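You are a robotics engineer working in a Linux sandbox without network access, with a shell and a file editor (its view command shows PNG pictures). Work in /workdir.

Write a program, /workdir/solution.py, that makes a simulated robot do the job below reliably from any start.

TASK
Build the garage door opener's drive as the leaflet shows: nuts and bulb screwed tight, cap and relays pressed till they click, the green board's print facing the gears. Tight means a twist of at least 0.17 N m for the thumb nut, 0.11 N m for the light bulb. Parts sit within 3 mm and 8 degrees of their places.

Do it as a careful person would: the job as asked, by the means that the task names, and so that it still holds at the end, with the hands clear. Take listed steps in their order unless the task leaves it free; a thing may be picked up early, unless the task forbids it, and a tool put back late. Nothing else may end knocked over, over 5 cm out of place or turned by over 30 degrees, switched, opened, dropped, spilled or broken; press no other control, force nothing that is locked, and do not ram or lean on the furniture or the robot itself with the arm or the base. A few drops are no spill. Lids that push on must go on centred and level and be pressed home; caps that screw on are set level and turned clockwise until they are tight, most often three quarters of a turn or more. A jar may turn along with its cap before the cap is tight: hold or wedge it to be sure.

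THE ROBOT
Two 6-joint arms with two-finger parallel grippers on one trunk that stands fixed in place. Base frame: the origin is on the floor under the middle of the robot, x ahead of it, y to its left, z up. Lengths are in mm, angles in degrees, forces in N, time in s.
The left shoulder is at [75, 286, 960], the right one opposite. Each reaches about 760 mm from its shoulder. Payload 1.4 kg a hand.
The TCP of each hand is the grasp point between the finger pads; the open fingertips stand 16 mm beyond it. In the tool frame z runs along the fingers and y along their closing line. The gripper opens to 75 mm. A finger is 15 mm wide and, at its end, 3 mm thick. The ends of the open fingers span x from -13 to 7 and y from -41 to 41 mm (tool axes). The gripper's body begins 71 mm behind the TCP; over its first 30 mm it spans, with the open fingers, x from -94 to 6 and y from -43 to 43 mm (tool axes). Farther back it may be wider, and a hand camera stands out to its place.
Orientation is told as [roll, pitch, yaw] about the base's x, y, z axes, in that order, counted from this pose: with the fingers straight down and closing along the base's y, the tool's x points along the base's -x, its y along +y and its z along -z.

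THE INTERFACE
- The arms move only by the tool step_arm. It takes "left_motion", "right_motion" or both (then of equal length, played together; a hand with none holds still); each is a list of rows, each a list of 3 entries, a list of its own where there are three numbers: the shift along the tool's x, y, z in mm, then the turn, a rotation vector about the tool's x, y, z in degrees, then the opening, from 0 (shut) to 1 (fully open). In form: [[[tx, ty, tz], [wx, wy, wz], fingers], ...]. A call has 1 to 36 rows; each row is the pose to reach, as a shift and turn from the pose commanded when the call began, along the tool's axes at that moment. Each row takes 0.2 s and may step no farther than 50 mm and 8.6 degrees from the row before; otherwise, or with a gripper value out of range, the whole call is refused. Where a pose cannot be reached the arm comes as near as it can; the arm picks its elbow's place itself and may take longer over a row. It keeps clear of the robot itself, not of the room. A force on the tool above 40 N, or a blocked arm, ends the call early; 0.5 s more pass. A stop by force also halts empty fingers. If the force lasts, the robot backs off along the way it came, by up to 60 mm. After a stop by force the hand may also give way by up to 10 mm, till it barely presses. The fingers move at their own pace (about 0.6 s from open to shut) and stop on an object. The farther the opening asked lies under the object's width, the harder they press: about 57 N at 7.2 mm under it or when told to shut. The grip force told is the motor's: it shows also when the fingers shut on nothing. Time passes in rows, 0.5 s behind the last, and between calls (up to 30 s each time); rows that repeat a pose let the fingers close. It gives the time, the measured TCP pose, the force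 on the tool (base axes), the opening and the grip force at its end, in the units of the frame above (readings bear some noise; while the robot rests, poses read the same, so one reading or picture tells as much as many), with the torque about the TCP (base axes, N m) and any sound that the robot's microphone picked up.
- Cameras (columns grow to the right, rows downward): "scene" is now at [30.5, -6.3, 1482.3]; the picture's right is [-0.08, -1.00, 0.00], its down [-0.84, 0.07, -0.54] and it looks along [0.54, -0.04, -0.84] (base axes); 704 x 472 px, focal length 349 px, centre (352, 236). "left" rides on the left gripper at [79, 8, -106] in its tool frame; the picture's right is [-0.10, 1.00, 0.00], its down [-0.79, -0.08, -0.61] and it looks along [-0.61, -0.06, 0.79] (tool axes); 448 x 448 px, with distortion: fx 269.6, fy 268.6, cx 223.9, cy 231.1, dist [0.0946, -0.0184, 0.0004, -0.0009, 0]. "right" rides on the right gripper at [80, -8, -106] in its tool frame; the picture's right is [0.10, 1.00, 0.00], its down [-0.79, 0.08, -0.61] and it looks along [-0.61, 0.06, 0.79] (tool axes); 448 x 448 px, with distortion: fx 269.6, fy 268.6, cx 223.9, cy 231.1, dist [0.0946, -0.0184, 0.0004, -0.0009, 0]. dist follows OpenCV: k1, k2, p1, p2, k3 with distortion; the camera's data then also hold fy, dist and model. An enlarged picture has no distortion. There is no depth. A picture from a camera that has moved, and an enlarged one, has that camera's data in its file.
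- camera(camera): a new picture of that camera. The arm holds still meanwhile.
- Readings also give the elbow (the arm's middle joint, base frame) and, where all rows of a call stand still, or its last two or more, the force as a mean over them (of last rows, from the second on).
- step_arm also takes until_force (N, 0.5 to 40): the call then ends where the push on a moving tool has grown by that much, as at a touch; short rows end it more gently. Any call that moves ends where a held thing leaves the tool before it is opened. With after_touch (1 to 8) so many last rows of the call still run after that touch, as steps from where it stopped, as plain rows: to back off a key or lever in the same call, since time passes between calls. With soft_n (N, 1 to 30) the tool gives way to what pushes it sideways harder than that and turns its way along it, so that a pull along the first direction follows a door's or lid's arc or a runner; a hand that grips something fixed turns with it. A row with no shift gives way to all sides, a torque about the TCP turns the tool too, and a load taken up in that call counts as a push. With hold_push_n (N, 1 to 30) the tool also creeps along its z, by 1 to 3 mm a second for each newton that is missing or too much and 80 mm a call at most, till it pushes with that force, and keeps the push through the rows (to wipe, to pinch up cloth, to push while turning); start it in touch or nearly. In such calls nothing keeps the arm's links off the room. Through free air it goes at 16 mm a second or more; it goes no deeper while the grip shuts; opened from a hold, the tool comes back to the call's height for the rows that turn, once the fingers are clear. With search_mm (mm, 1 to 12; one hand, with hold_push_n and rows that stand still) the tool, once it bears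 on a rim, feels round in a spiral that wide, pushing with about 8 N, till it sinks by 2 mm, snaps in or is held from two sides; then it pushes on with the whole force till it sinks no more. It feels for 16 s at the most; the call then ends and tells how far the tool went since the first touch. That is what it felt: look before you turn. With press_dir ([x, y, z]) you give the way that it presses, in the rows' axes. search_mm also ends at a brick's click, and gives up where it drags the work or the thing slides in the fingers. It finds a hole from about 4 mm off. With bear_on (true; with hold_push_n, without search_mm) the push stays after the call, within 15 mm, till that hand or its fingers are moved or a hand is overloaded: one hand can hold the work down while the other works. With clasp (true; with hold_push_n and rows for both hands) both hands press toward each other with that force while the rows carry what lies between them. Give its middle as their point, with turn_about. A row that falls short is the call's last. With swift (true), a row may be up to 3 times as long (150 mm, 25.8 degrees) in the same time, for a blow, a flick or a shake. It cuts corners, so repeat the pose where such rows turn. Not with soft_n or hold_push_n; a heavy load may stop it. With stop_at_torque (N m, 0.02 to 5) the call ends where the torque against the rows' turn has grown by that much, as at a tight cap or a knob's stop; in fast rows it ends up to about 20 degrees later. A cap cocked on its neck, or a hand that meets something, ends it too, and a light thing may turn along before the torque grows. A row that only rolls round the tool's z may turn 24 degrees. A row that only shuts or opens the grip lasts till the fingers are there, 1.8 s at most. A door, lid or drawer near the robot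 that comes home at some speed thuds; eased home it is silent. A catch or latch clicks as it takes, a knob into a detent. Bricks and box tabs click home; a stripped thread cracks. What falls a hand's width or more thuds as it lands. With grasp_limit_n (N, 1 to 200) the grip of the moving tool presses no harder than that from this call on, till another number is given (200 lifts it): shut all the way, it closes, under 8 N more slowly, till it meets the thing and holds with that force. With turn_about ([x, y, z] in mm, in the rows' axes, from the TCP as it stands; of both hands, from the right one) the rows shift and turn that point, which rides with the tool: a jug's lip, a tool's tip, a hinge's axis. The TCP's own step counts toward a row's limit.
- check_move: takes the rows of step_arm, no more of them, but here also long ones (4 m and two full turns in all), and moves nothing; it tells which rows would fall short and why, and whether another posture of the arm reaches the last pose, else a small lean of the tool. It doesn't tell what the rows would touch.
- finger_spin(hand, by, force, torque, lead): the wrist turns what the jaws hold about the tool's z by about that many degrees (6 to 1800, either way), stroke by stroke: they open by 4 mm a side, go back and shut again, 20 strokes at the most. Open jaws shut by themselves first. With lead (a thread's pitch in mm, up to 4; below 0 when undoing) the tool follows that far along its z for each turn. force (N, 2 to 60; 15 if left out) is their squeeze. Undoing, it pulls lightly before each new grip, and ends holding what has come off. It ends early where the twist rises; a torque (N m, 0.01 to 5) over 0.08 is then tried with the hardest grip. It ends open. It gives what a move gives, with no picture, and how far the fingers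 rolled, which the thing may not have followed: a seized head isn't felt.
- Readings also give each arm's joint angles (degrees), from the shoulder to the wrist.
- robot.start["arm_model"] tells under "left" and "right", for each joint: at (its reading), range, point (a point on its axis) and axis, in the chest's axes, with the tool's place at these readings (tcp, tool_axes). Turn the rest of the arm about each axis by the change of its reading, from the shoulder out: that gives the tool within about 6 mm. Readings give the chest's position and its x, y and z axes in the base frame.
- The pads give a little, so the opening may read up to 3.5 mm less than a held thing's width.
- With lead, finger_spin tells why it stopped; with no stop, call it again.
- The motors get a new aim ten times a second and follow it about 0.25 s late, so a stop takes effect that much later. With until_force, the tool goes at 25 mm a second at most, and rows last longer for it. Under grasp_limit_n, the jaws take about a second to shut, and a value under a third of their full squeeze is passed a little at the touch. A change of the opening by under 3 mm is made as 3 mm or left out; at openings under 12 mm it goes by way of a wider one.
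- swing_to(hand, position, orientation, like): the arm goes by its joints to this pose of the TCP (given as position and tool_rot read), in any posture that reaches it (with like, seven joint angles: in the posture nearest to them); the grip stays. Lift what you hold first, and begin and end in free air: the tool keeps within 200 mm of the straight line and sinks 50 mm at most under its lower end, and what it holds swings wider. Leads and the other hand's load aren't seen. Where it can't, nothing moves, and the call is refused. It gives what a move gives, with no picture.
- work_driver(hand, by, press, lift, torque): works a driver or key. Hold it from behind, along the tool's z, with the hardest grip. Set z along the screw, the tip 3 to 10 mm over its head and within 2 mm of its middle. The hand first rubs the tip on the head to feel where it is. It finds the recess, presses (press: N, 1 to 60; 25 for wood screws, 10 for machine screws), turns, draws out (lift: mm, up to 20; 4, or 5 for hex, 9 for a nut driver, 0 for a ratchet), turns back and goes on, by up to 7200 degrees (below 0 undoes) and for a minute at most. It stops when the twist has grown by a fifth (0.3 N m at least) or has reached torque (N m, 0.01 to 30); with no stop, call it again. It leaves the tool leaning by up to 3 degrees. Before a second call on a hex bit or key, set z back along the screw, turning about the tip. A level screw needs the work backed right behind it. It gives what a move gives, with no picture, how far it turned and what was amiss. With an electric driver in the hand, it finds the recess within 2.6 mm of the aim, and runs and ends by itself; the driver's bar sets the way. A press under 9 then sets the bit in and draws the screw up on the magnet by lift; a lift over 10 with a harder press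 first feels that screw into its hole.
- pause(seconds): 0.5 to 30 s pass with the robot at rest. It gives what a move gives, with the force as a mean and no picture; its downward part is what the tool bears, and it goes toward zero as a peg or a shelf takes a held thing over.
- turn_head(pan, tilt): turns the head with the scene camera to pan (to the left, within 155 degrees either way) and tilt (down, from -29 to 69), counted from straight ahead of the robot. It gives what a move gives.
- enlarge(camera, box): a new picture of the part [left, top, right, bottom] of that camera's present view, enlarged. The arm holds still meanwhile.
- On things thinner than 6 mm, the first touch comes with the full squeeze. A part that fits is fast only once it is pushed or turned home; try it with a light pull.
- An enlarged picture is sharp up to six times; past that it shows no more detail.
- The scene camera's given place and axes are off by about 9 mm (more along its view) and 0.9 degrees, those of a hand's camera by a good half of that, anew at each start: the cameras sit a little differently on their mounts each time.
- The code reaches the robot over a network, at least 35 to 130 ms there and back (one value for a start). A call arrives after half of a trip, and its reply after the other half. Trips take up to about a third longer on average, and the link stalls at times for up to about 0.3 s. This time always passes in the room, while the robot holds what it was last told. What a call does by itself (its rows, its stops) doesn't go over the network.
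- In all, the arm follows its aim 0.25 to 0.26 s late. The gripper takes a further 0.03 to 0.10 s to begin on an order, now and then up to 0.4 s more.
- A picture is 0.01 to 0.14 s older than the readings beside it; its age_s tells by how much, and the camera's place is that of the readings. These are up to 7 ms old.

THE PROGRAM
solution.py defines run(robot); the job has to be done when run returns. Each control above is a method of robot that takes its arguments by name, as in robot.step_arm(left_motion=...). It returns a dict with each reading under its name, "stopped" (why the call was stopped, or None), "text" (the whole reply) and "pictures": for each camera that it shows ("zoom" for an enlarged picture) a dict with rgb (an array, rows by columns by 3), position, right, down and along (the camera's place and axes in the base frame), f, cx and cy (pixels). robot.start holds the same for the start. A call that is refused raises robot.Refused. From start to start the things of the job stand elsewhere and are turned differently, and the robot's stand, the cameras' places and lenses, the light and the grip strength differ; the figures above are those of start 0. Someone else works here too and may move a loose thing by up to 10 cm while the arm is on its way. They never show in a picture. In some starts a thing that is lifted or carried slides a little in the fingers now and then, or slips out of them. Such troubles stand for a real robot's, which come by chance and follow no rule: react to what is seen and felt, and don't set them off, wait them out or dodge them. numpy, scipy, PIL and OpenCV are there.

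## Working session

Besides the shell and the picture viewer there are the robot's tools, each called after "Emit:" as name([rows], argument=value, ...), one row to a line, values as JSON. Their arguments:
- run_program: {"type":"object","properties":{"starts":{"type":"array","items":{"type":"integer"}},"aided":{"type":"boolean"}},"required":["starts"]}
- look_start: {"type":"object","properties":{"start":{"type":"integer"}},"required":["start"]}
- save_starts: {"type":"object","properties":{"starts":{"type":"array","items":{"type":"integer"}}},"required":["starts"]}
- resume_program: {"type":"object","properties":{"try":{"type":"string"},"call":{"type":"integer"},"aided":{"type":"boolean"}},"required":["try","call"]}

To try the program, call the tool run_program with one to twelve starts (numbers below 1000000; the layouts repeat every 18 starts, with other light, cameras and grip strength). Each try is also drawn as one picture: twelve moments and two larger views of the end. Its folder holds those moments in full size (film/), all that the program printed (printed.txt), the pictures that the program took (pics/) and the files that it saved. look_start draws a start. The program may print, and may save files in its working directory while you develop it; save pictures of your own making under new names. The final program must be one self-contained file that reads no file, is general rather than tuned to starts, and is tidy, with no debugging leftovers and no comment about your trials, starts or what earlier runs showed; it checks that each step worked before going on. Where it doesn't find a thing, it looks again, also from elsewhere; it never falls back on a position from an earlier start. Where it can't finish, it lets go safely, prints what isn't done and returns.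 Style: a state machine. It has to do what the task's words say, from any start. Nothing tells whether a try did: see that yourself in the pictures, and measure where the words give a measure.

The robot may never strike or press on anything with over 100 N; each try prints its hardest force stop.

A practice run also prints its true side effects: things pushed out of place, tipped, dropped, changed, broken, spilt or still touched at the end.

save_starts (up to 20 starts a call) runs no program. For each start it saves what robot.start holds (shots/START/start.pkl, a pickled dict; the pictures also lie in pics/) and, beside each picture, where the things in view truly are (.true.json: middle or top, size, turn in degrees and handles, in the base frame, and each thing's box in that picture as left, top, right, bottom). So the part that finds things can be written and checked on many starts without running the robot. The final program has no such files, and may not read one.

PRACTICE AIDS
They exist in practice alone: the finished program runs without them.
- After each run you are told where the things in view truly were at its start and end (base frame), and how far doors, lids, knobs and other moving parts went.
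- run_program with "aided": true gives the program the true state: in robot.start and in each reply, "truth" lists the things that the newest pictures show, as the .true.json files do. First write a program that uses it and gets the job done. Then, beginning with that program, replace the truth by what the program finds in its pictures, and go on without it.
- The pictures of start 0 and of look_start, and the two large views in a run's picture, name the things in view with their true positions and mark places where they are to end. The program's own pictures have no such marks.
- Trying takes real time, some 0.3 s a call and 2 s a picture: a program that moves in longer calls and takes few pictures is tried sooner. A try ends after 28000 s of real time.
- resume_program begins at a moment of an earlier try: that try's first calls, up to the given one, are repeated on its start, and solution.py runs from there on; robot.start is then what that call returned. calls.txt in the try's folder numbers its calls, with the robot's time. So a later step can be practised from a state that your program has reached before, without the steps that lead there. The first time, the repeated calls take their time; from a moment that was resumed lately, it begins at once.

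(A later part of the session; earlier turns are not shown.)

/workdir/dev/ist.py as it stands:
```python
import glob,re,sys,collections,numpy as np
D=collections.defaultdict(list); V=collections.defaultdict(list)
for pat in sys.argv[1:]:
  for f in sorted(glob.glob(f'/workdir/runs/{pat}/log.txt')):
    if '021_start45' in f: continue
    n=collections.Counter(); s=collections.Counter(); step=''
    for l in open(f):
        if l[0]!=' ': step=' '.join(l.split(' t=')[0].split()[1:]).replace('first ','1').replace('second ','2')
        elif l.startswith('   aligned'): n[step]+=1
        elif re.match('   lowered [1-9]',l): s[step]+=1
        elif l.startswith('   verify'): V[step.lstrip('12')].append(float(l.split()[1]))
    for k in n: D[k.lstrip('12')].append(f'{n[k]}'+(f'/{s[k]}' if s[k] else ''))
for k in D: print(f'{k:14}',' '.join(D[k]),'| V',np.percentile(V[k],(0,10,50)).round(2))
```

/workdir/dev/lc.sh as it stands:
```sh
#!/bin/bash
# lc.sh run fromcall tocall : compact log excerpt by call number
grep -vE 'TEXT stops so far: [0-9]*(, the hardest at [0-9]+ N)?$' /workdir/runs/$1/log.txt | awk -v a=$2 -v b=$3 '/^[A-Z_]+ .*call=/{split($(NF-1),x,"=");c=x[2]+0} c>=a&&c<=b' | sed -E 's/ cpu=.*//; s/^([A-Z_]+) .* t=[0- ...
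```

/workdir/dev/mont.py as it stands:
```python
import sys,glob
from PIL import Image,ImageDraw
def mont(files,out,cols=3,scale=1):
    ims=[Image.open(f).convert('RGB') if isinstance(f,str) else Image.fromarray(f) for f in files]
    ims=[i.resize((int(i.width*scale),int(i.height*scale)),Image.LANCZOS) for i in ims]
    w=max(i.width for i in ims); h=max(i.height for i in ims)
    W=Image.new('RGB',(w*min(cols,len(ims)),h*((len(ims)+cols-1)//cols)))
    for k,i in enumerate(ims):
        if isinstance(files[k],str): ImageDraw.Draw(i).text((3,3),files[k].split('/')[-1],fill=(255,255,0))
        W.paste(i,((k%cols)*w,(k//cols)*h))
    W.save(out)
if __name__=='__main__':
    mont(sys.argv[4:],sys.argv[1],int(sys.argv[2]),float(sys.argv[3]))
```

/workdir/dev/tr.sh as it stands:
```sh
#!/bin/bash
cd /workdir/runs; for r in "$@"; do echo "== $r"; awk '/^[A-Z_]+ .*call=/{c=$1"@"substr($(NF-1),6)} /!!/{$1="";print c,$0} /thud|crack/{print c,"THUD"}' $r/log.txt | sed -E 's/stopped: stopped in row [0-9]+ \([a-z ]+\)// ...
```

Emit:
run_program(starts=[70,72,77,79,78,82,86,65,67,69,71,84])

```text
start 70: the program ran to its end; ended at 2198 s after 1350 calls; force stops 0; side effects: none; picture: runs/026_start70/film.png
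truly, at the start (base frame, mm): opener chassis middle [503.0, -22.0, 788.0], turned -121.0 degrees; flanged bushing middle [374.0, 195.0, 760.0], turned 5.0 degrees; flanged bushing middle [513.0, 413.0, 748.0], turned -3.0 degrees; drive shaft middle [564.0, 337.0, 804.0], turned -90.0 degrees; drive gear middle [448.0, 191.0, 766.0], turned 97.0 degrees; limit gear middle [418.0, 384.0, 759.0], turned -153.0 degrees; long spacer middle [564.0, 193.0, 787.0], turned -90.0 degrees; bearing plate middle [480.0, 305.0, 763.0], turned -90.0 degrees; chain sprocket middle [419.0, -400.0, 760.0], turned 30.0 degrees; start capacitor middle [620.0, -332.0, 775.0], turned -4.0 degrees; logic board middle [560.0, -305.0, 780.0], turned -90.0 degrees; thumb nut middle [401.0, -273.0, 759.0], turned 176.0 degrees; thumb nut middle [414.0, -323.0, 759.0], turned -141.0 degrees; shaft cap middle [519.0, -201.0, 759.0], turned 100.0 degrees; motor relay middle [484.0, -357.0, 762.0], turned -102.0 degrees; motor relay middle [521.0, -300.0, 762.0], turned -102.0 degrees
truly, at the end (base frame, mm): opener chassis middle [503.0, -22.0, 788.0], turned -121.0 degrees; flanged bushing middle [521.0, 19.0, 818.0], turned -106.0 degrees; flanged bushing middle [522.0, 20.0, 761.0], turned -35.0 degrees; drive gear middle [522.0, 19.0, 794.0], turned 40.0 degrees; limit gear middle [482.0, 43.0, 791.0], turned -88.0 degrees; long spacer middle [499.0, -19.0, 782.0], turned -16.0 degrees; long spacer middle [544.0, 57.0, 782.0], turned -77.0 degrees; bearing plate middle [522.0, 18.0, 819.0], turned -121.0 degrees; chain sprocket middle [521.0, 20.0, 835.0], turned 53.0 degrees; start capacitor middle [445.0, -17.0, 782.0], turned -37.0 degrees; logic board middle [574.0, -35.0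, 775.0], turned -121.0 degrees; thumb nut middle [499.0, -19.0, 829.0], turned -180.0 degrees; thumb nut middle [544.0, 57.0, 829.0], turned -167.0 degrees; shaft cap middle [521.0, 20.0, 851.0], turned 113.0 degrees; motor relay middle [421.0, -57.0, 771.0], turned -121.0 degrees; motor relay middle [404.0, -87.0, 771.0], turned -120.0 degrees
failed: [] troubles: 2

start 72: the program ran to its end; ended at 2071 s after 1308 calls; force stops 0; side effects: none; picture: runs/026_start72/film.png
truly, at the start (base frame, mm): opener chassis middle [517.0, -11.0, 788.0], turned -117.0 degrees; flanged bushing middle [370.0, 202.0, 760.0], turned 38.0 degrees; flanged bushing middle [385.0, 343.0, 760.0], turned 45.0 degrees; drive shaft middle [564.0, 337.0, 804.0], turned -90.0 degrees; drive gear middle [444.0, 180.0, 766.0], turned 90.0 degrees; limit gear middle [363.0, 400.0, 751.0], turned 9.0 degrees; long spacer middle [564.0, 265.0, 787.0], turned -90.0 degrees; long spacer middle [564.0, 193.0, 787.0], turned -90.0 degrees; bearing plate middle [480.0, 305.0, 763.0], turned -90.0 degrees; chain sprocket middle [351.0, -424.0, 755.0], turned -4.0 degrees; start capacitor middle [592.0, -226.0, 786.0], turned -142.0 degrees; logic board middle [557.0, -317.0, 780.0], turned -95.0 degrees; thumb nut middle [391.0, -328.0, 759.0], turned 97.0 degrees; thumb nut middle [482.0, -254.0, 759.0], turned 25.0 degrees; shaft cap middle [578.0, -418.0, 759.0], turned 18.0 degrees; motor relay middle [364.0, -281.0, 762.0], turned -168.0 degrees
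truly, at the end (base frame, mm): opener chassis middle [517.0, -11.0, 788.0], turned -117.0 degrees; flanged bushing middle [533.0, 32.0, 818.0], turned 48.0 degrees; flanged bushing middle [533.0, 32.0, 761.0], turned 64.0 degrees; drive shaft middle [532.0, 32.0, 801.0], turned -132.0 degrees; drive gear middle [532.0, 31.0, 794.0], turned 108.0 degrees; limit gear middle [491.0, 52.0, 791.0], turned -9.0 degrees; long spacer middle [553.0, 71.0, 782.0], turned -72.0 degrees; long spacer middle [513.0, -8.0, 782.0], turned -42.0 degrees; bearing plate middle [532.0, 32.0, 819.0], turned -117.0 degrees; chain sprocket middle [532.0, 32.0, 835.0], turned 154.0 degrees; start capacitor middle [459.0, -10.0, 782.0], turned 116.0 degrees; logic board middle [589.0, -19.0, 775.0], turned -117.0 degrees; thumb nut middle [513.0, -8.0, 829.0], turned 30.0 degrees; thumb nut middle [553.0, 71.0, 829.0], turned 2.0 degrees; shaft cap middle [532.0, 32.0, 851.0], turned 126.0 degrees; motor relay middle [438.0, -52.0, 771.0], turned -117.0 degrees
failed: [] troubles: 1

start 77: the program ran to its end; ended at 1958 s after 1194 calls; force stops 0; side effects: none; picture: runs/026_start77/film.png
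truly, at the start (base frame, mm): opener chassis middle [519.0, -122.0, 788.0], turned -97.0 degrees; flanged bushing middle [421.0, 69.0, 760.0], turned 90.0 degrees; flanged bushing middle [530.0, 292.0, 748.0], turned 15.0 degrees; drive shaft middle [622.0, 233.0, 804.0], turned -92.0 degrees; drive gear middle [533.0, 98.0, 766.0], turned -92.0 degrees; limit gear middle [478.0, 233.0, 763.0], turned -98.0 degrees; long spacer middle [620.0, 161.0, 787.0], turned -92.0 degrees; long spacer middle [617.0, 89.0, 787.0], turned -92.0 degrees; bearing plate middle [537.0, 204.0, 763.0], turned -92.0 degrees; chain sprocket middle [427.0, -526.0, 756.0], turned 95.0 degrees; start capacitor middle [708.0, -381.0, 775.0], turned 61.0 degrees; logic board middle [614.0, -402.0, 780.0], turned -89.0 degrees; thumb nut middle [403.0, -339.0, 751.0], turned -20.0 degrees; thumb nut middle [504.0, -431.0, 759.0], turned -21.0 degrees; shaft cap middle [424.0, -422.0, 759.0], turned 128.0 degrees; motor relay middle [484.0, -362.0, 762.0], turned -103.0 degrees
truly, at the end (base frame, mm): opener chassis middle [519.0, -122.0, 788.0], turned -96.0 degrees; flanged bushing middle [518.0, -76.0, 818.0], turned -82.0 degrees; drive gear middle [519.0, -76.0, 794.0], turned -59.0 degrees; limit gear middle [472.0, -71.0, 791.0], turned -69.0 degrees; long spacer middle [524.0, -33.0, 782.0], turned -100.0 degrees; long spacer middle [514.0, -120.0, 782.0], turned -54.0 degrees; bearing plate middle [518.0, -76.0, 819.0], turned -97.0 degrees; chain sprocket middle [518.0, -76.0, 835.0], turned -132.0 degrees; start capacitor middle [465.0, -142.0, 782.0], turned 39.0 degrees; logic board middle [589.0, -104.0, 775.0], turned -96.0 degrees; thumb nut middle [514.0, -120.0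, 829.0], turned -130.0 degrees; thumb nut middle [524.0, -33.0, 829.0], turned -57.0 degrees; shaft cap middle [518.0, -76.0, 851.0], turned 92.0 degrees; motor relay middle [456.0, -221.0, 771.0], turned -96.0 degrees; motor relay middle [459.0, -188.0, 771.0], turned -95.0 degrees; light bulb middle [589.0, -30.0, 794.0], turned 118.0 degrees
failed: [] troubles: 1

start 79: the program ran to its end; ended at 1971 s after 1220 calls; force stops 0; side effects: none; picture: runs/026_start79/film.png
truly, at the start (base frame, mm): opener chassis middle [491.0, -119.0, 788.0], turned -119.0 degrees; flanged bushing middle [421.0, 70.0, 760.0], turned 164.0 degrees; flanged bushing middle [418.0, 182.0, 760.0], turned -121.0 degrees; drive shaft middle [614.0, 237.0, 804.0], turned -90.0 degrees; drive gear middle [530.0, 99.0, 766.0], turned -90.0 degrees; limit gear middle [488.0, 301.0, 751.0], turned 171.0 degrees; long spacer middle [614.0, 165.0, 787.0], turned -90.0 degrees; long spacer middle [614.0, 93.0, 787.0], turned -90.0 degrees; bearing plate middle [530.0, 205.0, 763.0], turned -90.0 degrees; chain sprocket middle [435.0, -422.0, 760.0], turned -102.0 degrees; start capacitor middle [669.0, -282.0, 775.0], turned -152.0 degrees; logic board middle [610.0, -405.0, 780.0], turned -90.0 degrees; thumb nut middle [488.0, -308.0, 759.0], turned -180.0 degrees; thumb nut middle [546.0, -310.0, 759.0], turned 4.0 degrees; shaft cap middle [539.0, -450.0, 759.0], turned -28.0 degrees; motor relay middle [439.0, -505.0, 762.0], turned -117.0 degrees
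truly, at the end (base frame, mm): opener chassis middle [491.0, -119.0, 788.0], turned -119.0 degrees; flanged bushing middle [509.0, -78.0, 818.0], turned -149.0 degrees; drive gear middle [509.0, -78.0, 794.0], turned -47.0 degrees; limit gear middle [468.0, -55.0, 791.0], turned 163.0 degrees; long spacer middle [531.0, -39.0, 782.0], turned -74.0 degrees; long spacer middle [487.0, -115.0, 782.0], turned -90.0 degrees; bearing plate middle [509.0, -78.0, 819.0], turned 60.0 degrees; chain sprocket middle [509.0, -78.0, 835.0], turned -65.0 degrees; start capacitor middle [433.0, -116.0, 782.0], turned 147.0 degrees; logic board middle [562.0, -131.0, 775.0], turned -119.0 degrees; thumb nut middle [530.0, -39.0, 829.0], turned -151.0 degrees; thumb nut middle [487.0, -116.0, 829.0], turned 15.0 degrees; shaft cap middle [509.0, -78.0, 851.0], turned -13.0 degrees; motor relay middle [394.0, -186.0, 771.0], turned -119.0 degrees; motor relay middle [410.0, -156.0, 771.0], turned -119.0 degrees; light bulb middle [592.0, -62.0, 794.0], turned 138.0 degrees
failed: [] troubles: 1

start 78: the program ran to its end; ended at 2049 s after 1204 calls; force stops 0; side effects: none; picture: runs/026_start78/film.png
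truly, at the start (base frame, mm): opener chassis middle [542.0, -19.0, 788.0], turned -84.0 degrees; flanged bushing middle [438.0, 165.0, 760.0], turned -94.0 degrees; flanged bushing middle [482.0, 326.0, 760.0], turned -48.0 degrees; drive shaft middle [614.0, 337.0, 804.0], turned -90.0 degrees; drive gear middle [530.0, 199.0, 766.0], turned -90.0 degrees; limit gear middle [417.0, 360.0, 763.0], turned 108.0 degrees; long spacer middle [614.0, 265.0, 787.0], turned -90.0 degrees; long spacer middle [614.0, 193.0, 787.0], turned -90.0 degrees; bearing plate middle [530.0, 305.0, 763.0], turned -90.0 degrees; chain sprocket middle [429.0, -401.0, 760.0], turned -168.0 degrees; start capacitor middle [710.0, -259.0, 757.0], turned -85.0 degrees; logic board middle [616.0, -296.0, 780.0], turned -85.0 degrees; thumb nut middle [432.0, -190.0, 750.0], turned 74.0 degrees; thumb nut middle [544.0, -234.0, 759.0], turned 56.0 degrees; shaft cap middle [487.0, -228.0, 759.0], turned -74.0 degrees; motor relay middle [427.0, -252.0, 762.0], turned 148.0 degrees
truly, at the end (base frame, mm): opener chassis middle [542.0, -19.0, 788.0], turned -84.0 degrees; flanged bushing middle [532.0, 26.0, 761.0], turned -58.0 degrees; flanged bushing middle [531.0, 26.0, 818.0], turned -115.0 degrees; drive shaft middle [532.0, 26.0, 801.0], turned -143.0 degrees; drive gear middle [532.0, 26.0, 794.0], turned -141.0 degrees; limit gear middle [486.0, 21.0, 791.0], turned -149.0 degrees; long spacer middle [528.0, 69.0, 782.0], turned -114.0 degrees; long spacer middle [537.0, -18.0, 782.0], turned -39.0 degrees; bearing plate middle [532.0, 26.0, 819.0], turned -84.0 degrees; chain sprocket middle [531.0, 26.0, 835.0], turned -106.0 degrees; start capacitor middle [493.0, -49.0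, 782.0], turned 51.0 degrees; logic board middle [607.0, 13.0, 775.0], turned -84.0 degrees; thumb nut middle [528.0, 69.0, 829.0], turned -8.0 degrees; thumb nut middle [537.0, -18.0, 829.0], turned 48.0 degrees; shaft cap middle [532.0, 26.0, 851.0], turned 22.0 degrees; motor relay middle [497.0, -95.0, 771.0], turned -84.0 degrees
failed: [] troubles: 5

start 82: the program ran to its end; ended at 2123 s after 1200 calls; force stops 0; side effects: none; picture: runs/026_start82/film.png
truly, at the start (base frame, mm): opener chassis middle [505.0, 16.0, 788.0], turned -100.0 degrees; flanged bushing middle [370.0, 328.0, 748.0], turned 135.0 degrees; flanged bushing middle [498.0, 440.0, 748.0], turned -91.0 degrees; drive shaft middle [614.0, 387.0, 804.0], turned -90.0 degrees; drive gear middle [530.0, 249.0, 766.0], turned -90.0 degrees; limit gear middle [418.0, 416.0, 763.0], turned 114.0 degrees; long spacer middle [614.0, 243.0, 787.0], turned -90.0 degrees; bearing plate middle [530.0, 355.0, 763.0], turned -90.0 degrees; chain sprocket middle [454.0, -362.0, 760.0], turned -91.0 degrees; start capacitor middle [701.0, -207.0, 757.0], turned 90.0 degrees; logic board middle [610.0, -255.0, 780.0], turned -90.0 degrees; thumb nut middle [459.0, -217.0, 759.0], turned -85.0 degrees; thumb nut middle [577.0, -309.0, 759.0], turned -76.0 degrees; shaft cap middle [526.0, -375.0, 752.0], turned 1.0 degrees; motor relay middle [517.0, -191.0, 762.0], turned -113.0 degrees; motor relay middle [537.0, -244.0, 762.0], turned -113.0 degrees
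truly, at the end (base frame, mm): opener chassis middle [504.0, 16.0, 788.0], turned -100.0 degrees; flanged bushing middle [507.0, 61.0, 818.0], turned 155.0 degrees; flanged bushing middle [507.0, 61.0, 761.0], turned 63.0 degrees; drive gear middle [507.0, 60.0, 794.0], turned -131.0 degrees; limit gear middle [461.0, 69.0, 791.0], turned 177.0 degrees; long spacer middle [500.0, 18.0, 782.0], turned -49.0 degrees; long spacer middle [515.0, 104.0, 782.0], turned -100.0 degrees; bearing plate middle [507.0, 62.0, 819.0], turned -100.0 degrees; chain sprocket middle [507.0, 61.0, 835.0], turned -59.0 degrees; start capacitor middle [449.0, -1.0, 782.0], turned 18.0 degrees; logic board middle [575.0, 29.0, 775.0], turned -100.0 degrees; thumb nut middle [500.0, 18.0, 829.0], turned -117.0 degrees; thumb nut middle [515.0, 105.0, 829.0], turned -46.0 degrees; shaft cap middle [507.0, 61.0, 851.0], turned 144.0 degrees; motor relay middle [441.0, -46.0, 771.0], turned -99.0 degrees; motor relay middle [435.0, -80.0, 771.0], turned -100.0 degrees
failed: [] troubles: 0

start 86: the program ran to its end; ended at 2041 s after 1227 calls; force stops 0; side effects: none; picture: runs/026_start86/film.png
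truly, at the start (base frame, mm): opener chassis middle [525.0, 59.0, 788.0], turned -87.0 degrees; flanged bushing middle [414.0, 295.0, 760.0], turned 131.0 degrees; flanged bushing middle [427.0, 409.0, 760.0], turned 168.0 degrees; drive shaft middle [614.0, 436.0, 804.0], turned -92.0 degrees; drive gear middle [502.0, 299.0, 766.0], turned 73.0 degrees; limit gear middle [470.0, 501.0, 751.0], turned 129.0 degrees; long spacer middle [611.0, 364.0, 787.0], turned -92.0 degrees; long spacer middle [609.0, 292.0, 787.0], turned -92.0 degrees; bearing plate middle [529.0, 406.0, 763.0], turned -92.0 degrees; chain sprocket middle [417.0, -262.0, 760.0], turned 93.0 degrees; start capacitor middle [700.0, -215.0, 758.0], turned 88.0 degrees; logic board middle [610.0, -205.0, 780.0], turned -90.0 degrees; thumb nut middle [533.0, -293.0, 759.0], turned -151.0 degrees; thumb nut middle [458.0, -326.0, 750.0], turned 165.0 degrees; shaft cap middle [500.0, -102.0, 759.0], turned 19.0 degrees; motor relay middle [565.0, -187.0, 762.0], turned -97.0 degrees
truly, at the end (base frame, mm): opener chassis middle [525.0, 59.0, 788.0], turned -87.0 degrees; flanged bushing middle [517.0, 104.0, 818.0], turned 89.0 degrees; flanged bushing middle [517.0, 104.0, 761.0], turned 140.0 degrees; drive shaft middle [517.0, 104.0, 801.0], turned -179.0 degrees; drive gear middle [517.0, 104.0, 794.0], turned 70.0 degrees; limit gear middle [471.0, 102.0, 791.0], turned 26.0 degrees; long spacer middle [520.0, 60.0, 782.0], turned -89.0 degrees; long spacer middle [515.0, 148.0, 782.0], turned -134.0 degrees; bearing plate middle [517.0, 103.0, 819.0], turned 93.0 degrees; chain sprocket middle [517.0, 104.0, 835.0], turned 117.0 degrees; start capacitor middle [474.0, 31.0, 782.0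], turned -81.0 degrees; logic board middle [591.0, 87.0, 775.0], turned -87.0 degrees; thumb nut middle [519.0, 60.0, 829.0], turned 137.0 degrees; thumb nut middle [515.0, 148.0, 829.0], turned -108.0 degrees; shaft cap middle [517.0, 104.0, 851.0], turned 83.0 degrees; motor relay middle [478.0, -49.0, 771.0], turned -88.0 degrees
failed: [] troubles: 1

start 65: the program ran to its end; ended at 1865 s after 1094 calls; force stops 0; side effects: none; picture: runs/026_start65/film.png
truly, at the start (base frame, mm): opener chassis middle [538.0, -21.0, 788.0], turned -91.0 degrees; flanged bushing middle [462.0, 202.0, 760.0], turned -34.0 degrees; flanged bushing middle [423.0, 330.0, 760.0], turned 46.0 degrees; drive shaft middle [614.0, 337.0, 804.0], turned -90.0 degrees; drive gear middle [530.0, 199.0, 766.0], turned -90.0 degrees; limit gear middle [564.0, 403.0, 751.0], turned -139.0 degrees; long spacer middle [614.0, 265.0, 787.0], turned -90.0 degrees; long spacer middle [614.0, 193.0, 787.0], turned -90.0 degrees; bearing plate middle [530.0, 305.0, 763.0], turned -90.0 degrees; chain sprocket middle [444.0, -405.0, 760.0], turned 116.0 degrees; start capacitor middle [675.0, -187.0, 775.0], turned 66.0 degrees; logic board middle [614.0, -296.0, 780.0], turned -89.0 degrees; thumb nut middle [421.0, -271.0, 759.0], turned 155.0 degrees; thumb nut middle [501.0, -364.0, 759.0], turned 140.0 degrees; shaft cap middle [540.0, -158.0, 747.0], turned 37.0 degrees; motor relay middle [440.0, -317.0, 762.0], turned -120.0 degrees
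truly, at the end (base frame, mm): opener chassis middle [538.0, -21.0, 788.0], turned -91.0 degrees; flanged bushing middle [533.0, 24.0, 818.0], turned -96.0 degrees; flanged bushing middle [533.0, 24.0, 761.0], turned 46.0 degrees; drive shaft middle [533.0, 24.0, 801.0], turned -136.0 degrees; drive gear middle [534.0, 24.0, 794.0], turned -36.0 degrees; limit gear middle [487.0, 25.0, 791.0], turned -158.0 degrees; long spacer middle [534.0, 68.0, 782.0], turned -121.0 degrees; long spacer middle [533.0, -20.0, 782.0], turned -31.0 degrees; bearing plate middle [533.0, 24.0, 819.0], turned 89.0 degrees; chain sprocket middle [534.0, 24.0, 835.0], turned 158.0 degrees; start capacitor middle [485.0, -46.0, 782.0], turned 37.0 degrees; logic board middle [606.0, 3.0, 775.0], turned -91.0 degrees; thumb nut middle [533.0, -20.0, 829.0], turned 179.0 degrees; thumb nut middle [534.0, 68.0, 829.0], turned 118.0 degrees; shaft cap middle [533.0, 24.0, 851.0], turned 82.0 degrees; motor relay middle [485.0, -92.0, 771.0], turned -89.0 degrees
failed: [] troubles: 0

start 67: the program ran to its end; ended at 2075 s after 1163 calls; force stops 0; side effects: none; picture: runs/026_start67/film.png
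truly, at the start (base frame, mm): opener chassis middle [514.0, 72.0, 788.0], turned -86.0 degrees; flanged bushing middle [367.0, 268.0, 748.0], turned -167.0 degrees; flanged bushing middle [438.0, 466.0, 760.0], turned 124.0 degrees; drive shaft middle [614.0, 437.0, 804.0], turned -90.0 degrees; drive gear middle [397.0, 389.0, 762.0], turned 17.0 degrees; limit gear middle [577.0, 503.0, 751.0], turned 9.0 degrees; long spacer middle [614.0, 365.0, 787.0], turned -90.0 degrees; bearing plate middle [530.0, 405.0, 763.0], turned -90.0 degrees; chain sprocket middle [441.0, -219.0, 760.0], turned 0.0 degrees; start capacitor middle [705.0, -171.0, 757.0], turned -90.0 degrees; logic board middle [610.0, -205.0, 780.0], turned -90.0 degrees; thumb nut middle [461.0, -326.0, 752.0], turned 0.0 degrees; thumb nut middle [401.0, -90.0, 750.0], turned 170.0 degrees; shaft cap middle [520.0, -161.0, 759.0], turned 112.0 degrees; motor relay middle [439.0, -176.0, 762.0], turned -118.0 degrees; motor relay middle [489.0, -247.0, 762.0], turned -118.0 degrees
truly, at the end (base frame, mm): opener chassis middle [514.0, 72.0, 788.0], turned -86.0 degrees; flanged bushing middle [506.0, 117.0, 818.0], turned 49.0 degrees; drive shaft middle [506.0, 117.0, 801.0], turned -117.0 degrees; drive gear middle [506.0, 116.0, 794.0], turned -80.0 degrees; limit gear middle [460.0, 113.0, 791.0], turned -29.0 degrees; long spacer middle [509.0, 73.0, 782.0], turned -41.0 degrees; long spacer middle [503.0, 160.0, 782.0], turned -116.0 degrees; bearing plate middle [505.0, 117.0, 819.0], turned -86.0 degrees; chain sprocket middle [506.0, 117.0, 835.0], turned -32.0 degrees; start capacitor middle [464.0, 42.0, 782.0], turned -134.0 degrees; logic board middle [580.0, 102.0, 775.0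], turned -86.0 degrees; thumb nut middle [509.0, 72.0, 829.0], turned 43.0 degrees; thumb nut middle [503.0, 160.0, 829.0], turned 63.0 degrees; shaft cap middle [506.0, 117.0, 851.0], turned 69.0 degrees; motor relay middle [470.0, -38.0, 771.0], turned -84.0 degrees; motor relay middle [467.0, -4.0, 771.0], turned -86.0 degrees
failed: [] troubles: 1

start 69: the program ran to its end; ended at 1988 s after 1186 calls; force stops 0; side effects: none; picture: runs/026_start69/film.png
truly, at the start (base frame, mm): opener chassis middle [533.0, -45.0, 788.0], turned -90.0 degrees; flanged bushing middle [425.0, 109.0, 748.0], turned -62.0 degrees; flanged bushing middle [504.0, 410.0, 748.0], turned 168.0 degrees; drive shaft middle [614.0, 337.0, 804.0], turned -90.0 degrees; drive gear middle [530.0, 199.0, 766.0], turned -90.0 degrees; limit gear middle [479.0, 351.0, 763.0], turned 34.0 degrees; long spacer middle [614.0, 265.0, 787.0], turned -90.0 degrees; long spacer middle [614.0, 193.0, 787.0], turned -90.0 degrees; bearing plate middle [530.0, 305.0, 763.0], turned -90.0 degrees; chain sprocket middle [405.0, -241.0, 758.0], turned -26.0 degrees; start capacitor middle [640.0, -229.0, 786.0], turned 176.0 degrees; logic board middle [610.0, -305.0, 780.0], turned -90.0 degrees; thumb nut middle [395.0, -321.0, 752.0], turned 93.0 degrees; thumb nut middle [468.0, -326.0, 759.0], turned 89.0 degrees; shaft cap middle [448.0, -398.0, 759.0], turned 95.0 degrees; motor relay middle [470.0, -227.0, 762.0], turned 65.0 degrees
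truly, at the end (base frame, mm): opener chassis middle [532.0, -45.0, 788.0], turned -90.0 degrees; flanged bushing middle [527.0, 0.0, 818.0], turned 66.0 degrees; flanged bushing middle [528.0, 0.0, 761.0], turned 96.0 degrees; drive shaft middle [528.0, 0.0, 801.0], turned -151.0 degrees; drive gear middle [528.0, 0.0, 794.0], turned -115.0 degrees; limit gear middle [480.0, 0.0, 791.0], turned 47.0 degrees; long spacer middle [527.0, 43.0, 782.0], turned -120.0 degrees; long spacer middle [527.0, -44.0, 782.0], turned -58.0 degrees; bearing plate middle [527.0, 0.0, 819.0], turned 90.0 degrees; chain sprocket middle [528.0, 0.0, 835.0], turned 24.0 degrees; start capacitor middle [481.0, -72.0, 782.0], turned 147.0 degrees; logic board middle [600.0, -21.0, 775.0], turned -90.0 degrees; thumb nut middle [527.0, -44.0, 829.0], turned 176.0 degrees; thumb nut middle [527.0, 44.0, 829.0], turned 42.0 degrees; shaft cap middle [528.0, 0.0, 851.0], turned 81.0 degrees; motor relay middle [481.0, -152.0, 771.0], turned -90.0 degrees
failed: [] troubles: 4

start 71: the program ran to its end; ended at 2047 s after 1149 calls; force stops 0; side effects: none; picture: runs/026_start71/film.png
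truly, at the start (base frame, mm): opener chassis middle [498.0, 41.0, 788.0], turned -98.0 degrees; flanged bushing middle [401.0, 235.0, 760.0], turned -87.0 degrees; flanged bushing middle [521.0, 459.0, 748.0], turned -1.0 degrees; drive shaft middle [562.0, 386.0, 804.0], turned -87.0 degrees; drive gear middle [484.0, 244.0, 766.0], turned -87.0 degrees; limit gear middle [414.0, 380.0, 763.0], turned -162.0 degrees; long spacer middle [565.0, 314.0, 787.0], turned -87.0 degrees; long spacer middle [568.0, 242.0, 787.0], turned -87.0 degrees; bearing plate middle [480.0, 350.0, 763.0], turned -87.0 degrees; chain sprocket middle [369.0, -297.0, 758.0], turned -14.0 degrees; logic board middle [573.0, -265.0, 780.0], turned -89.0 degrees; thumb nut middle [375.0, -166.0, 759.0], turned -84.0 degrees; thumb nut middle [461.0, -288.0, 759.0], turned 144.0 degrees; shaft cap middle [337.0, -225.0, 747.0], turned -81.0 degrees; motor relay middle [456.0, -126.0, 753.0], turned 100.0 degrees; motor relay middle [523.0, -364.0, 762.0], turned -106.0 degrees
truly, at the end (base frame, mm): opener chassis middle [498.0, 41.0, 788.0], turned -98.0 degrees; flanged bushing middle [499.0, 86.0, 761.0], turned -5.0 degrees; flanged bushing middle [498.0, 86.0, 818.0], turned -54.0 degrees; drive shaft middle [498.0, 86.0, 801.0], turned -170.0 degrees; drive gear middle [499.0, 86.0, 794.0], turned -5.0 degrees; limit gear middle [453.0, 93.0, 791.0], turned -125.0 degrees; long spacer middle [505.0, 129.0, 782.0], turned -81.0 degrees; long spacer middle [493.0, 43.0, 782.0], turned -66.0 degrees; bearing plate middle [499.0, 86.0, 819.0], turned -98.0 degrees; chain sprocket middle [498.0, 86.0, 835.0], turned 91.0 degrees; start capacitor middle [443.0, 23.0, 782.0],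 turned -121.0 degrees; logic board middle [568.0, 55.0, 775.0], turned -98.0 degrees; thumb nut middle [506.0, 129.0, 829.0], turned 179.0 degrees; thumb nut middle [493.0, 42.0, 829.0], turned 79.0 degrees; shaft cap middle [498.0, 86.0, 851.0], turned 58.0 degrees; motor relay middle [436.0, -23.0, 771.0], turned -99.0 degrees
failed: [] troubles: 0

start 84: the program ran to its end; ended at 1932 s after 1123 calls; force stops 0; side effects: none; picture: runs/026_start84/film.png
truly, at the start (base frame, mm): opener chassis middle [508.0, -90.0, 788.0], turned -85.0 degrees; flanged bushing middle [554.0, 131.0, 760.0], turned -86.0 degrees; flanged bushing middle [467.0, 240.0, 760.0], turned -108.0 degrees; drive shaft middle [614.0, 287.0, 804.0], turned -90.0 degrees; drive gear middle [398.0, 279.0, 763.0], turned -85.0 degrees; limit gear middle [524.0, 364.0, 751.0], turned -156.0 degrees; long spacer middle [614.0, 215.0, 787.0], turned -90.0 degrees; long spacer middle [614.0, 143.0, 787.0], turned -90.0 degrees; bearing plate middle [530.0, 255.0, 763.0], turned -90.0 degrees; chain sprocket middle [439.0, -450.0, 760.0], turned 175.0 degrees; start capacitor middle [695.0, -376.0, 775.0], turned -62.0 degrees; logic board middle [610.0, -355.0, 780.0], turned -90.0 degrees; thumb nut middle [548.0, -453.0, 759.0], turned -135.0 degrees; thumb nut middle [561.0, -404.0, 759.0], turned 134.0 degrees; shaft cap middle [451.0, -273.0, 759.0], turned -139.0 degrees; motor relay middle [452.0, -318.0, 762.0], turned -94.0 degrees
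truly, at the end (base frame, mm): opener chassis middle [508.0, -90.0, 788.0], turned -85.0 degrees; flanged bushing middle [498.0, -46.0, 761.0], turned -95.0 degrees; flanged bushing middle [498.0, -46.0, 818.0], turned -70.0 degrees; drive shaft middle [498.0, -46.0, 801.0], turned -144.0 degrees; drive gear middle [498.0, -46.0, 794.0], turned -45.0 degrees; limit gear middle [453.0, -51.0, 791.0], turned 163.0 degrees; long spacer middle [495.0, -2.0, 782.0], turned -128.0 degrees; long spacer middle [503.0, -90.0, 782.0], turned -41.0 degrees; bearing plate middle [499.0, -45.0, 819.0], turned -85.0 degrees; chain sprocket middle [498.0, -46.0, 835.0], turned -104.0 degrees; start capacitor middle [459.0, -121.0, 782.0], turned -101.0 degrees; logic board middle [573.0, -59.0, 775.0], turned -85.0 degrees; thumb nut middle [503.0, -90.0, 829.0], turned -120.0 degrees; thumb nut middle [495.0, -2.0, 829.0], turned 156.0 degrees; shaft cap middle [498.0, -46.0, 851.0], turned -43.0 degrees; motor relay middle [466.0, -201.0, 771.0], turned -83.0 degrees
failed: [] troubles: 0
```

```bash
cd /workdir/runs; ../dev/tr.sh 026_start*; cd ../dev; export OMP_NUM_THREADS=1; python ist.py '026_*' | tail -30; ls /workdir/runs/026_start70 /workdir/runs/026_start70/film
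```

```text
== 026_start65
== 026_start67
GRASP@528  second thumb nut: the fingers did not close on the part
== 026_start69
PUSH@915  first relay: the part does not click
APPROACH@928  first relay: the part is no longer where it was
VERIFY@931  first relay: the part does not sit in its place
APPROACH@942  first relay: the part is no longer where it was
== 026_start70
INSERT@68  lower bushing: the part does not go in
STUDY@187  limit gear: the part is not where it seemed to be
== 026_start71
== 026_start72
GRASP@279  plate: the fingers did not close on the part
== 026_start77
SCREW@597  first thumb nut: the fingers did not close on the part
== 026_start78
APPROACH@161  drive gear: the part is no longer where it was
APPROACH@980  bulb: the part is no longer where it was
APPROACH@990  bulb: the part is no longer where it was
APPROACH@1000  bulb: the part is no longer where it was
APPROACH@1011  bulb: the part is no longer where it was
== 026_start79
STUDY@385  upper bushing: the part is not where it seemed to be
== 026_start82
== 026_start84
== 026_start86
STUDY@657  sprocket: the part is not where it seemed to be
lower bushing  1/1 1 1 8/8 1 1 1 1/1 1 1 1 1 | V [0.7  0.71 0.82]
shaft          2 1 1 1 1 1 1 1 1 1 2 2 | V [0.78 0.78 0.84]
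limit gear     1/1 1 2/1 1 1 1 1/1 1 1 2 2/1 1/1 | V [0.66 0.66 0.72]
drive gear     1 1 2 1 1 1 1 1 1 1 1 1 | V [0.52 0.52 0.57]
spacer         1 1 1 1 1/1 1/1 1 1/1 1 1 1 1/1 1 1/1 1 1 1 1 1 1 1/1 1/1 1/1 1 | V [0.86 0.87 0.9 ]
plate          2 2/1 2 4 3/3 3 2 2 4 2 5/5 2 | V [0.87 0.89 0.9 ]
upper bushing  3/1 5/3 2 2 2 2 2/1 3/2 4/2 2 2 2 | V [0.83 0.86 0.9 ]
thumb nut      1 1 1 2/4 1 1 1 1 1 1 1 1 1 1/2 1/1 1 1 1 1 1 1/2 1/1 1 1 | V [0.51 0.59 0.64]
sprocket       1 1 1 1 1 2 1 1 1 1 1 1 | V [0.5  0.51 0.6 ]
cap            1 2/1 1 1 1/1 1/1 1 1 1/1 1/1 1/1 1 | V [0.8  0.8  0.84]
board          1 1 1 1 2 1 1 1 1 2/3 1 1 | V [0.6  0.6  0.66]
capacitor      2 1 1 1 1 1 1 1 1 1 1 1 | V [0.63 0.66 0.7 ]
relay          3/3 1 1 1 2 1 1 5/12 1 1 1 1 1/1 1 1 1 1 1 1/1 1/1 1 1/3 3 3/6 | V [0.44 0.57 0.73]
bulb           1/1 1 1 1 1 1 1 1 1 1 1 1 | V [0.56 0.62 0.67]
/workdir/runs/026_start70:
calls.txt
dbg
film
film.png
log.txt
pics
printed.txt
solution.py
st

/workdir/runs/026_start70/film:
00_0s.png
01_51s.png
02_120s.png
03_193s.png
04_308s.png
05_474s.png
06_731s.png
07_910s.png
08_1126s.png
09_1394s.png
10_1809s.png
11_2198s.png
```

```bash
cd /workdir/runs; ../dev/lc.sh 026_start69 860 960 | cut -c1-170 | head -120
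```

```text
RELEASE@862 
VERIFY@865 | #166 bearings r 0.74 520 [1.5 -2.1 -0.4] | #167 sight r 0.73 159 [0.45 -0.67 -0.12] turn 2.90 | mark 0.59 1.00 | verify 0.73 [0.9 1.7 0.3] [0.6 0.2 2.9] 
NEXT@868 
LOCATE@868 | chassis 0.74 658.00 [-0.13 0.04 -0.00 -0.00 -0.00 0.06] 
STUDY@872 | #168 sight r 0.79 204 [-1.9 0.1 1.6] turn 0.10 | label [3.4 8.9 9.3 17.5] [0.63 0.87] | mark -0.69 1.00 
APPROACH@875 | #169 sight r 0.77 180 [-0.3 -1.7 0.8] turn 0.10 | pick right 31.14 lean -40 width 26 40 seat 23.88 tilt 90.06 [529.2 -304.9 748.9] | #170 sight r 0.75 181 
GRASP@881 | reached [0.84 0.28 0.02] | closed 25.20 26 [0.68 0.36 0.05] 
INSPECT@887 | #171 sight r 0.76 146 [-0.37 -0.35 -0.66] turn 1.70 | label [10.6 13.2 16.5 20.2] [0.81 0.92] | mark 1.00 1.00 | seat cost 6.22 0.00 held [-18.3 0.1 30.6] [
CARRY@888 | #172 bearings r 0.65 459 [-0.5 -0.0 -1.4] | #173 sight r 0.80 133 [-1.2 -0.0 -0.4] turn 6.60 | label [16.1 20.6 28.0 28.9] [0.69 0.64] | mark 0.99 1.00 
INSERT@891 | #174 bearings r 0.62 464 [0.3 0.1 -1.2] | aligned [-0.4 0.1 12.1] | lowered 0 [0.1 1.5 2.8] 
PRESS@896 | press 7 [1.0 -1.8 1.4]  [-0.8, 0.3, 5.5] | press 12 [0.4 -2.3 -0.3]  [-0.5, -0.5, 11.0] | press 17 [-0.5 -1.9 -1.0]  [-0.9, -0.7, 15.9] | press 22 [-1.1 -1.6 
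RELEASE@901 
VERIFY@904 | #175 bearings r 0.69 547 [1.0 -0.2 2.4] | #176 sight r 0.66 173 [-0.3 -0.5 7.4] turn 9.20 | label [9.7 12.0 12.0 14.0] [0.61 0.49] | mark 1.00 1.00 | verify 
PUSH@915 | #181 bearings r 0.67 497 [0.1 1.1 0.5] | press 7 [0.16 -0.52 0.34]  [-0.4, 0.6, 6.5] | press 12 [0.06 -0.91 -0.36]  [1.0, 0.5, 12.1] | press 17 [-0.2 -1.0 -1.1
APPROACH@928 | #182 sight r 0.31 181 [-2.0 0.0 3.6] turn 1.80 | !! first relay: the part is no longer where it was 
RECOVER@931 
VERIFY@931 | #183 bearings r 0.69 428 [0.17 -0.37 -0.71] | #184 sight r 0.28 167 [-1.2 -0.8 2.8] turn 2.00 | #185 bearings r 0.72 508 [-0.1 1.0 0.6] | #186 sight r 0.61 2
APPROACH@942 | #189 sight r 0.32 182 [-1.6 0.0 2.0] turn 1.40 | !! first relay: the part is no longer where it was 
RECOVER@945 
LOCATE@945 | gone relay 1.00 | chassis 0.71 659.00 [-0.14 0.04 -0.00 -0.00 -0.00 0.06] 
STUDY@949 | #190 sight r 0.38 193 [0.19 0.47 0.48] turn 8.40 | #191 sight r 0.49 203 [-3.6 2.5 3.5] turn 5.30 | label [4.5 6.1 7.1 31.0] [0.37 0.40] | mark 0.77 1.00 | #1
APPROACH@956 | #193 sight r 0.74 189 [6.5 -2.4 -3.9] turn 9.50 | #194 bearings r 0.70 456 [-1.0 0.4 0.1] | pick right 1.26 lean 10 width 26 40 seat 0.25 tilt 15.56 [467.8
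```

```bash
cd /workdir/runs; ../dev/lc.sh 026_start78 960 1050 | cut -c1-170 | head -90
```

```text
INSERT@960 | lag l [0.0 -0.6 1.6 -1.1 0.1 -0.2] | #190 bearings l 0.67 463 [0.31 -0.34 0.70] | aligned [-0.7 -0.2 8.9] | lowered 0 [-0.7 0.2 1.1] 
PRESS@964 | press 7 [0.3 0.4 -1.1]  [1.0, -2.2, 8.2] | press 12 [-0.5 0.6 -4.0]  [-1.9, -0.1, 11.8] | TEXT heard: snap | press 17 [-2.0 0.5 -7.4] heard: snap [0.0, -1.5, 
RELEASE@967 
VERIFY@970 | #191 bearings l 0.70 475 [-2.0 -2.1 -1.8] | #192 sight l 0.74 167 [-0.74 -0.02 0.37] turn 0.40 | label [1.3 6.7 15.7 23.3] [0.63 0.14] | mark 0.45 1.00 | ver
NEXT@973 
LOCATE@973 | chassis 0.72 630.50 [-0.48 0.03 -0.00 -0.00 -0.00 0.19] 
STUDY@977 | #193 sight r 0.66 113 [0.8 -3.5 -1.2] turn 0.50 
APPROACH@980 | lag r [0.0 -0.9 1.6 -1.5 0.1 0.1] | #194 sight r 0.16 143 [9.0 -6.1 6.2] turn 1.00 | !! bulb: the part is no longer where it was 
RECOVER@983 
LOCATE@983 | chassis 0.72 630.50 [-0.49 0.03 -0.00 -0.00 -0.00 0.19] 
STUDY@987 | #195 sight r 0.63 107 [-1.00 -0.39 0.35] turn 0.50 
APPROACH@990 | lag r [0.1 -0.3 1.4 -1.0 0.3 -0.1] | #196 sight r 0.16 145 [3.9 1.1 6.9] turn 2.10 | !! bulb: the part is no longer where it was 
RECOVER@993 
LOCATE@993 | lag r [-0.2 -0.1 -1.1 0.2 -0.3 -0.2] | chassis 0.72 630.50 [-0.49 0.04 -0.00 -0.00 -0.00 0.18] 
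STUDY@997 | #197 sight r 0.66 109 [0.01 0.27 -0.46] turn 0.30 
APPROACH@1000 | lag r [-0.2 1.8 -0.8 -0.3 -0.1 0.1] | #198 sight r 0.23 125 [2.7 6.3 13.2] turn 1.60 | !! bulb: the part is no longer where it was 
RECOVER@1004 
LOCATE@1004 | chassis 0.72 630.50 [-0.49 0.03 -0.00 -0.00 -0.00 0.19] 
STUDY@1008 | #199 sight r 0.66 111 [0.98 -0.17 0.56] turn 0.00 
APPROACH@1011 | lag r [0.1 -0.1 2.5 -1.6 0.3 0.1] | #200 sight r 0.24 140 [6.0 1.7 10.2] turn 3.20 | !! bulb: the part is no longer where it was 
RECOVER@1015 
LOCATE@1015 | chassis 0.72 630.50 [-0.48 0.04 -0.00 -0.00 -0.00 0.19] 
STUDY@1019 | #201 sight r 0.67 117 [0.28 0.19 0.05] turn 0.10 
APPROACH@1022 | #202 sight r 0.77 122 [1.8 2.4 -3.5] turn 0.70 | pick right 47.22 lean -70 width 45.00 51.00 seat 1035.80 tilt 79.40 [753.4 -354.8 764.6] | #203 sight r 0
GRASP@1029 | lag r [-0.1 -0.2 0.8 -1.3 -0.2 0.0] | reached [-2.8 3.1 0.9] | closed 43.50 45.00 [-1.5 -0.4 1.9] 
INSPECT@1039 | #204 sight r 0.58 137 [-0.3 5.9 -0.1] turn 3.40 | seat cost 1004.80 0.00 held [-52.4 -13.8 30.1] [0.89 0.25 -0.37] 
HANDOVER@1040 | #205 sight r 0.61 139 [-0.21 0.66 -0.01] turn 0.60 | #206 sight l 0.72 151 [-0.7 1.8 -0.7] turn 1.30 | #207 sight l 0.66 151 [1.0 0.1 -0.2] turn 0.10 | re
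```

```bash
cd /workdir/dev; python mont.py /tmp/m.png 5 0.7 /workdir/runs/026_start78/dbg/{193,194,196,198,200,202}.jpg /workdir/runs/026_start69/dbg/{176,182,184,186}.jpg; awk '/^PRESS.*call=896/,/^GRASP/' /workdir/runs/026_start69/log.txt | cut -c1-150 | head -70
```

```text
PRESS first relay t=1515 call=896 cpu=153
   press 7 [1.0 -1.8 1.4]  [-0.8, 0.3, 5.5]
   press 12 [0.4 -2.3 -0.3]  [-0.5, -0.5, 11.0]
   press 17 [-0.5 -1.9 -1.0]  [-0.9, -0.7, 15.9]
   press 22 [-1.1 -1.6 -2.0]  [-2.5, -0.9, 22.3]
   press 27 [-2.9 -2.7 -3.9]  [-3.7, -2.0, 25.8]
RELEASE first relay t=1523 call=901 cpu=153
VERIFY first relay t=1527 call=904 cpu=153
   #175 bearings r 0.69 547 [1.0 -0.2 2.4 -0.0 0.4 0.3]
   #176 sight r 0.66 173 [-0.3 -0.5 7.4] turn 9.20
   label [9.7 12.0 12.0 14.0] [0.61 0.49]
   mark 1.00 1.00
   verify 0.66 [0.1 2.2 6.4] [0.5 6.2 9.2]
   #177 bearings r 0.68 565 [-0.6 -0.1 1.0 -0.1 -0.1 -0.2]
   #178 sight r 0.45 204 [-3.8 1.4 7.5] turn 5.70
   label [3.4 5.7 7.1 38.5] [0.48 0.34]
   mark 0.76 1.00
   verify 0.45 [-0.7 0.9 4.0] [0.5 3.9 5.8]
   #179 bearings r 0.74 346 [-1.1 1.6 0.2 -0.2 -0.4 -0.0]
   #180 sight r 0.44 187 [-1.4 -2.4 3.9] turn 3.60
   label [1.5 1.7 5.7 8.5] [0.25 0.54]
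   mark 0.67 1.00
   verify 0.44 [1.1 -1.3 1.6] [1.2 1.6 3.6]
PUSH first relay t=1540 call=915 cpu=154
   #181 bearings r 0.67 497 [0.1 1.1 0.5 0.1 -0.4 0.2]
   press 7 [0.16 -0.52 0.34]  [-0.4, 0.6, 6.5]
   press 12 [0.06 -0.91 -0.36]  [1.0, 0.5, 12.1]
   press 17 [-0.2 -1.0 -1.1]  [-0.9, -0.3, 16.5]
   press 22 [-0.3 -1.3 -1.5]  [-1.8, -0.8, 21.2]
   press 27 [-2.6 -1.8 -3.9]  [-0.7, -0.2, 26.1]
   press 32 [-4.1 -2.7 -8.8]  [-1.7, -0.5, 31.3]
   !! first relay: the part does not click
APPROACH first relay t=1564 call=928 cpu=155
   #182 sight r 0.31 181 [-2.0 0.0 3.6] turn 1.80
   !! first relay: the part is no longer where it was
RECOVER first relay t=1573 call=931 cpu=156
VERIFY first relay t=1573 call=931 cpu=156
   #183 bearings r 0.69 428 [0.17 -0.37 -0.71 -0.04 -0.24 -0.25]
   #184 sight r 0.28 167 [-1.2 -0.8 2.8] turn 2.00
   #185 bearings r 0.72 508 [-0.1 1.0 0.6 0.1 0.2 0.1]
   #186 sight r 0.61 205 [-1.9 -0.4 4.1] turn 1.00
   label [0.5 5.9 6.3 17.1] [0.48 0.61]
   mark 0.84 1.00
   verify 0.61 [0.6 -0.0 3.2] [0.6 3.2 1.0]
   #187 bearings r 0.71 445 [-1.5 0.6 0.5 0.0 -0.1 0.1]
   #188 sight r 0.50 184 [3.6 0.9 0.1] turn 11.30
   label [3.2 5.7 12.8 22.6] [0.32 0.59]
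   mark 0.66 1.00
   verify 0.50 [1.8 4.0 4.2] [1.6 3.9 11.4]
   !! first relay: the part does not sit in its place
APPROACH first relay t=1584 call=942 cpu=157
   #189 sight r 0.32 182 [-1.6 0.0 2.0] turn 1.40
   !! first relay: the part is no longer where it was
RECOVER first relay t=1590 call=945 cpu=159
LOCATE first relay t=1590 call=945 cpu=159
   gone relay 1.00
   chassis 0.71 659.00 [-0.14 0.04 -0.00 -0.00 -0.00 0.06]
STUDY first relay t=1595 call=949 cpu=161
   #190 sight r 0.38 193 [0.19 0.47 0.48] turn 8.40
   #191 sight r 0.49 203 [-3.6 2.5 3.5] turn 5.30
   label [4.5 6.1 7.1 31.0] [0.37 0.40]
   mark 0.77 1.00
   #192 bearings r 0.69 561 [-0.58 -0.40 0.09 -0.22 0.05 -0.23]
APPROACH first relay t=1608 call=956 cpu=163
   #193 sight r 0.74 189 [6.5 -2.4 -3.9] turn 9.50
   #194 bearings r 0.70 456 [-1.0 0.4 0.1 0.2 -0.4 -0.1]
   pick right 1.26 lean 10 width 26 40 seat 0.25 tilt 15.56 [467.8 -129.0 761.5]
   #195 sight r 0.86 193 [-0.23 0.70 0.19] turn 0.10
GRASP first relay t=1620 call=963 cpu=165
```

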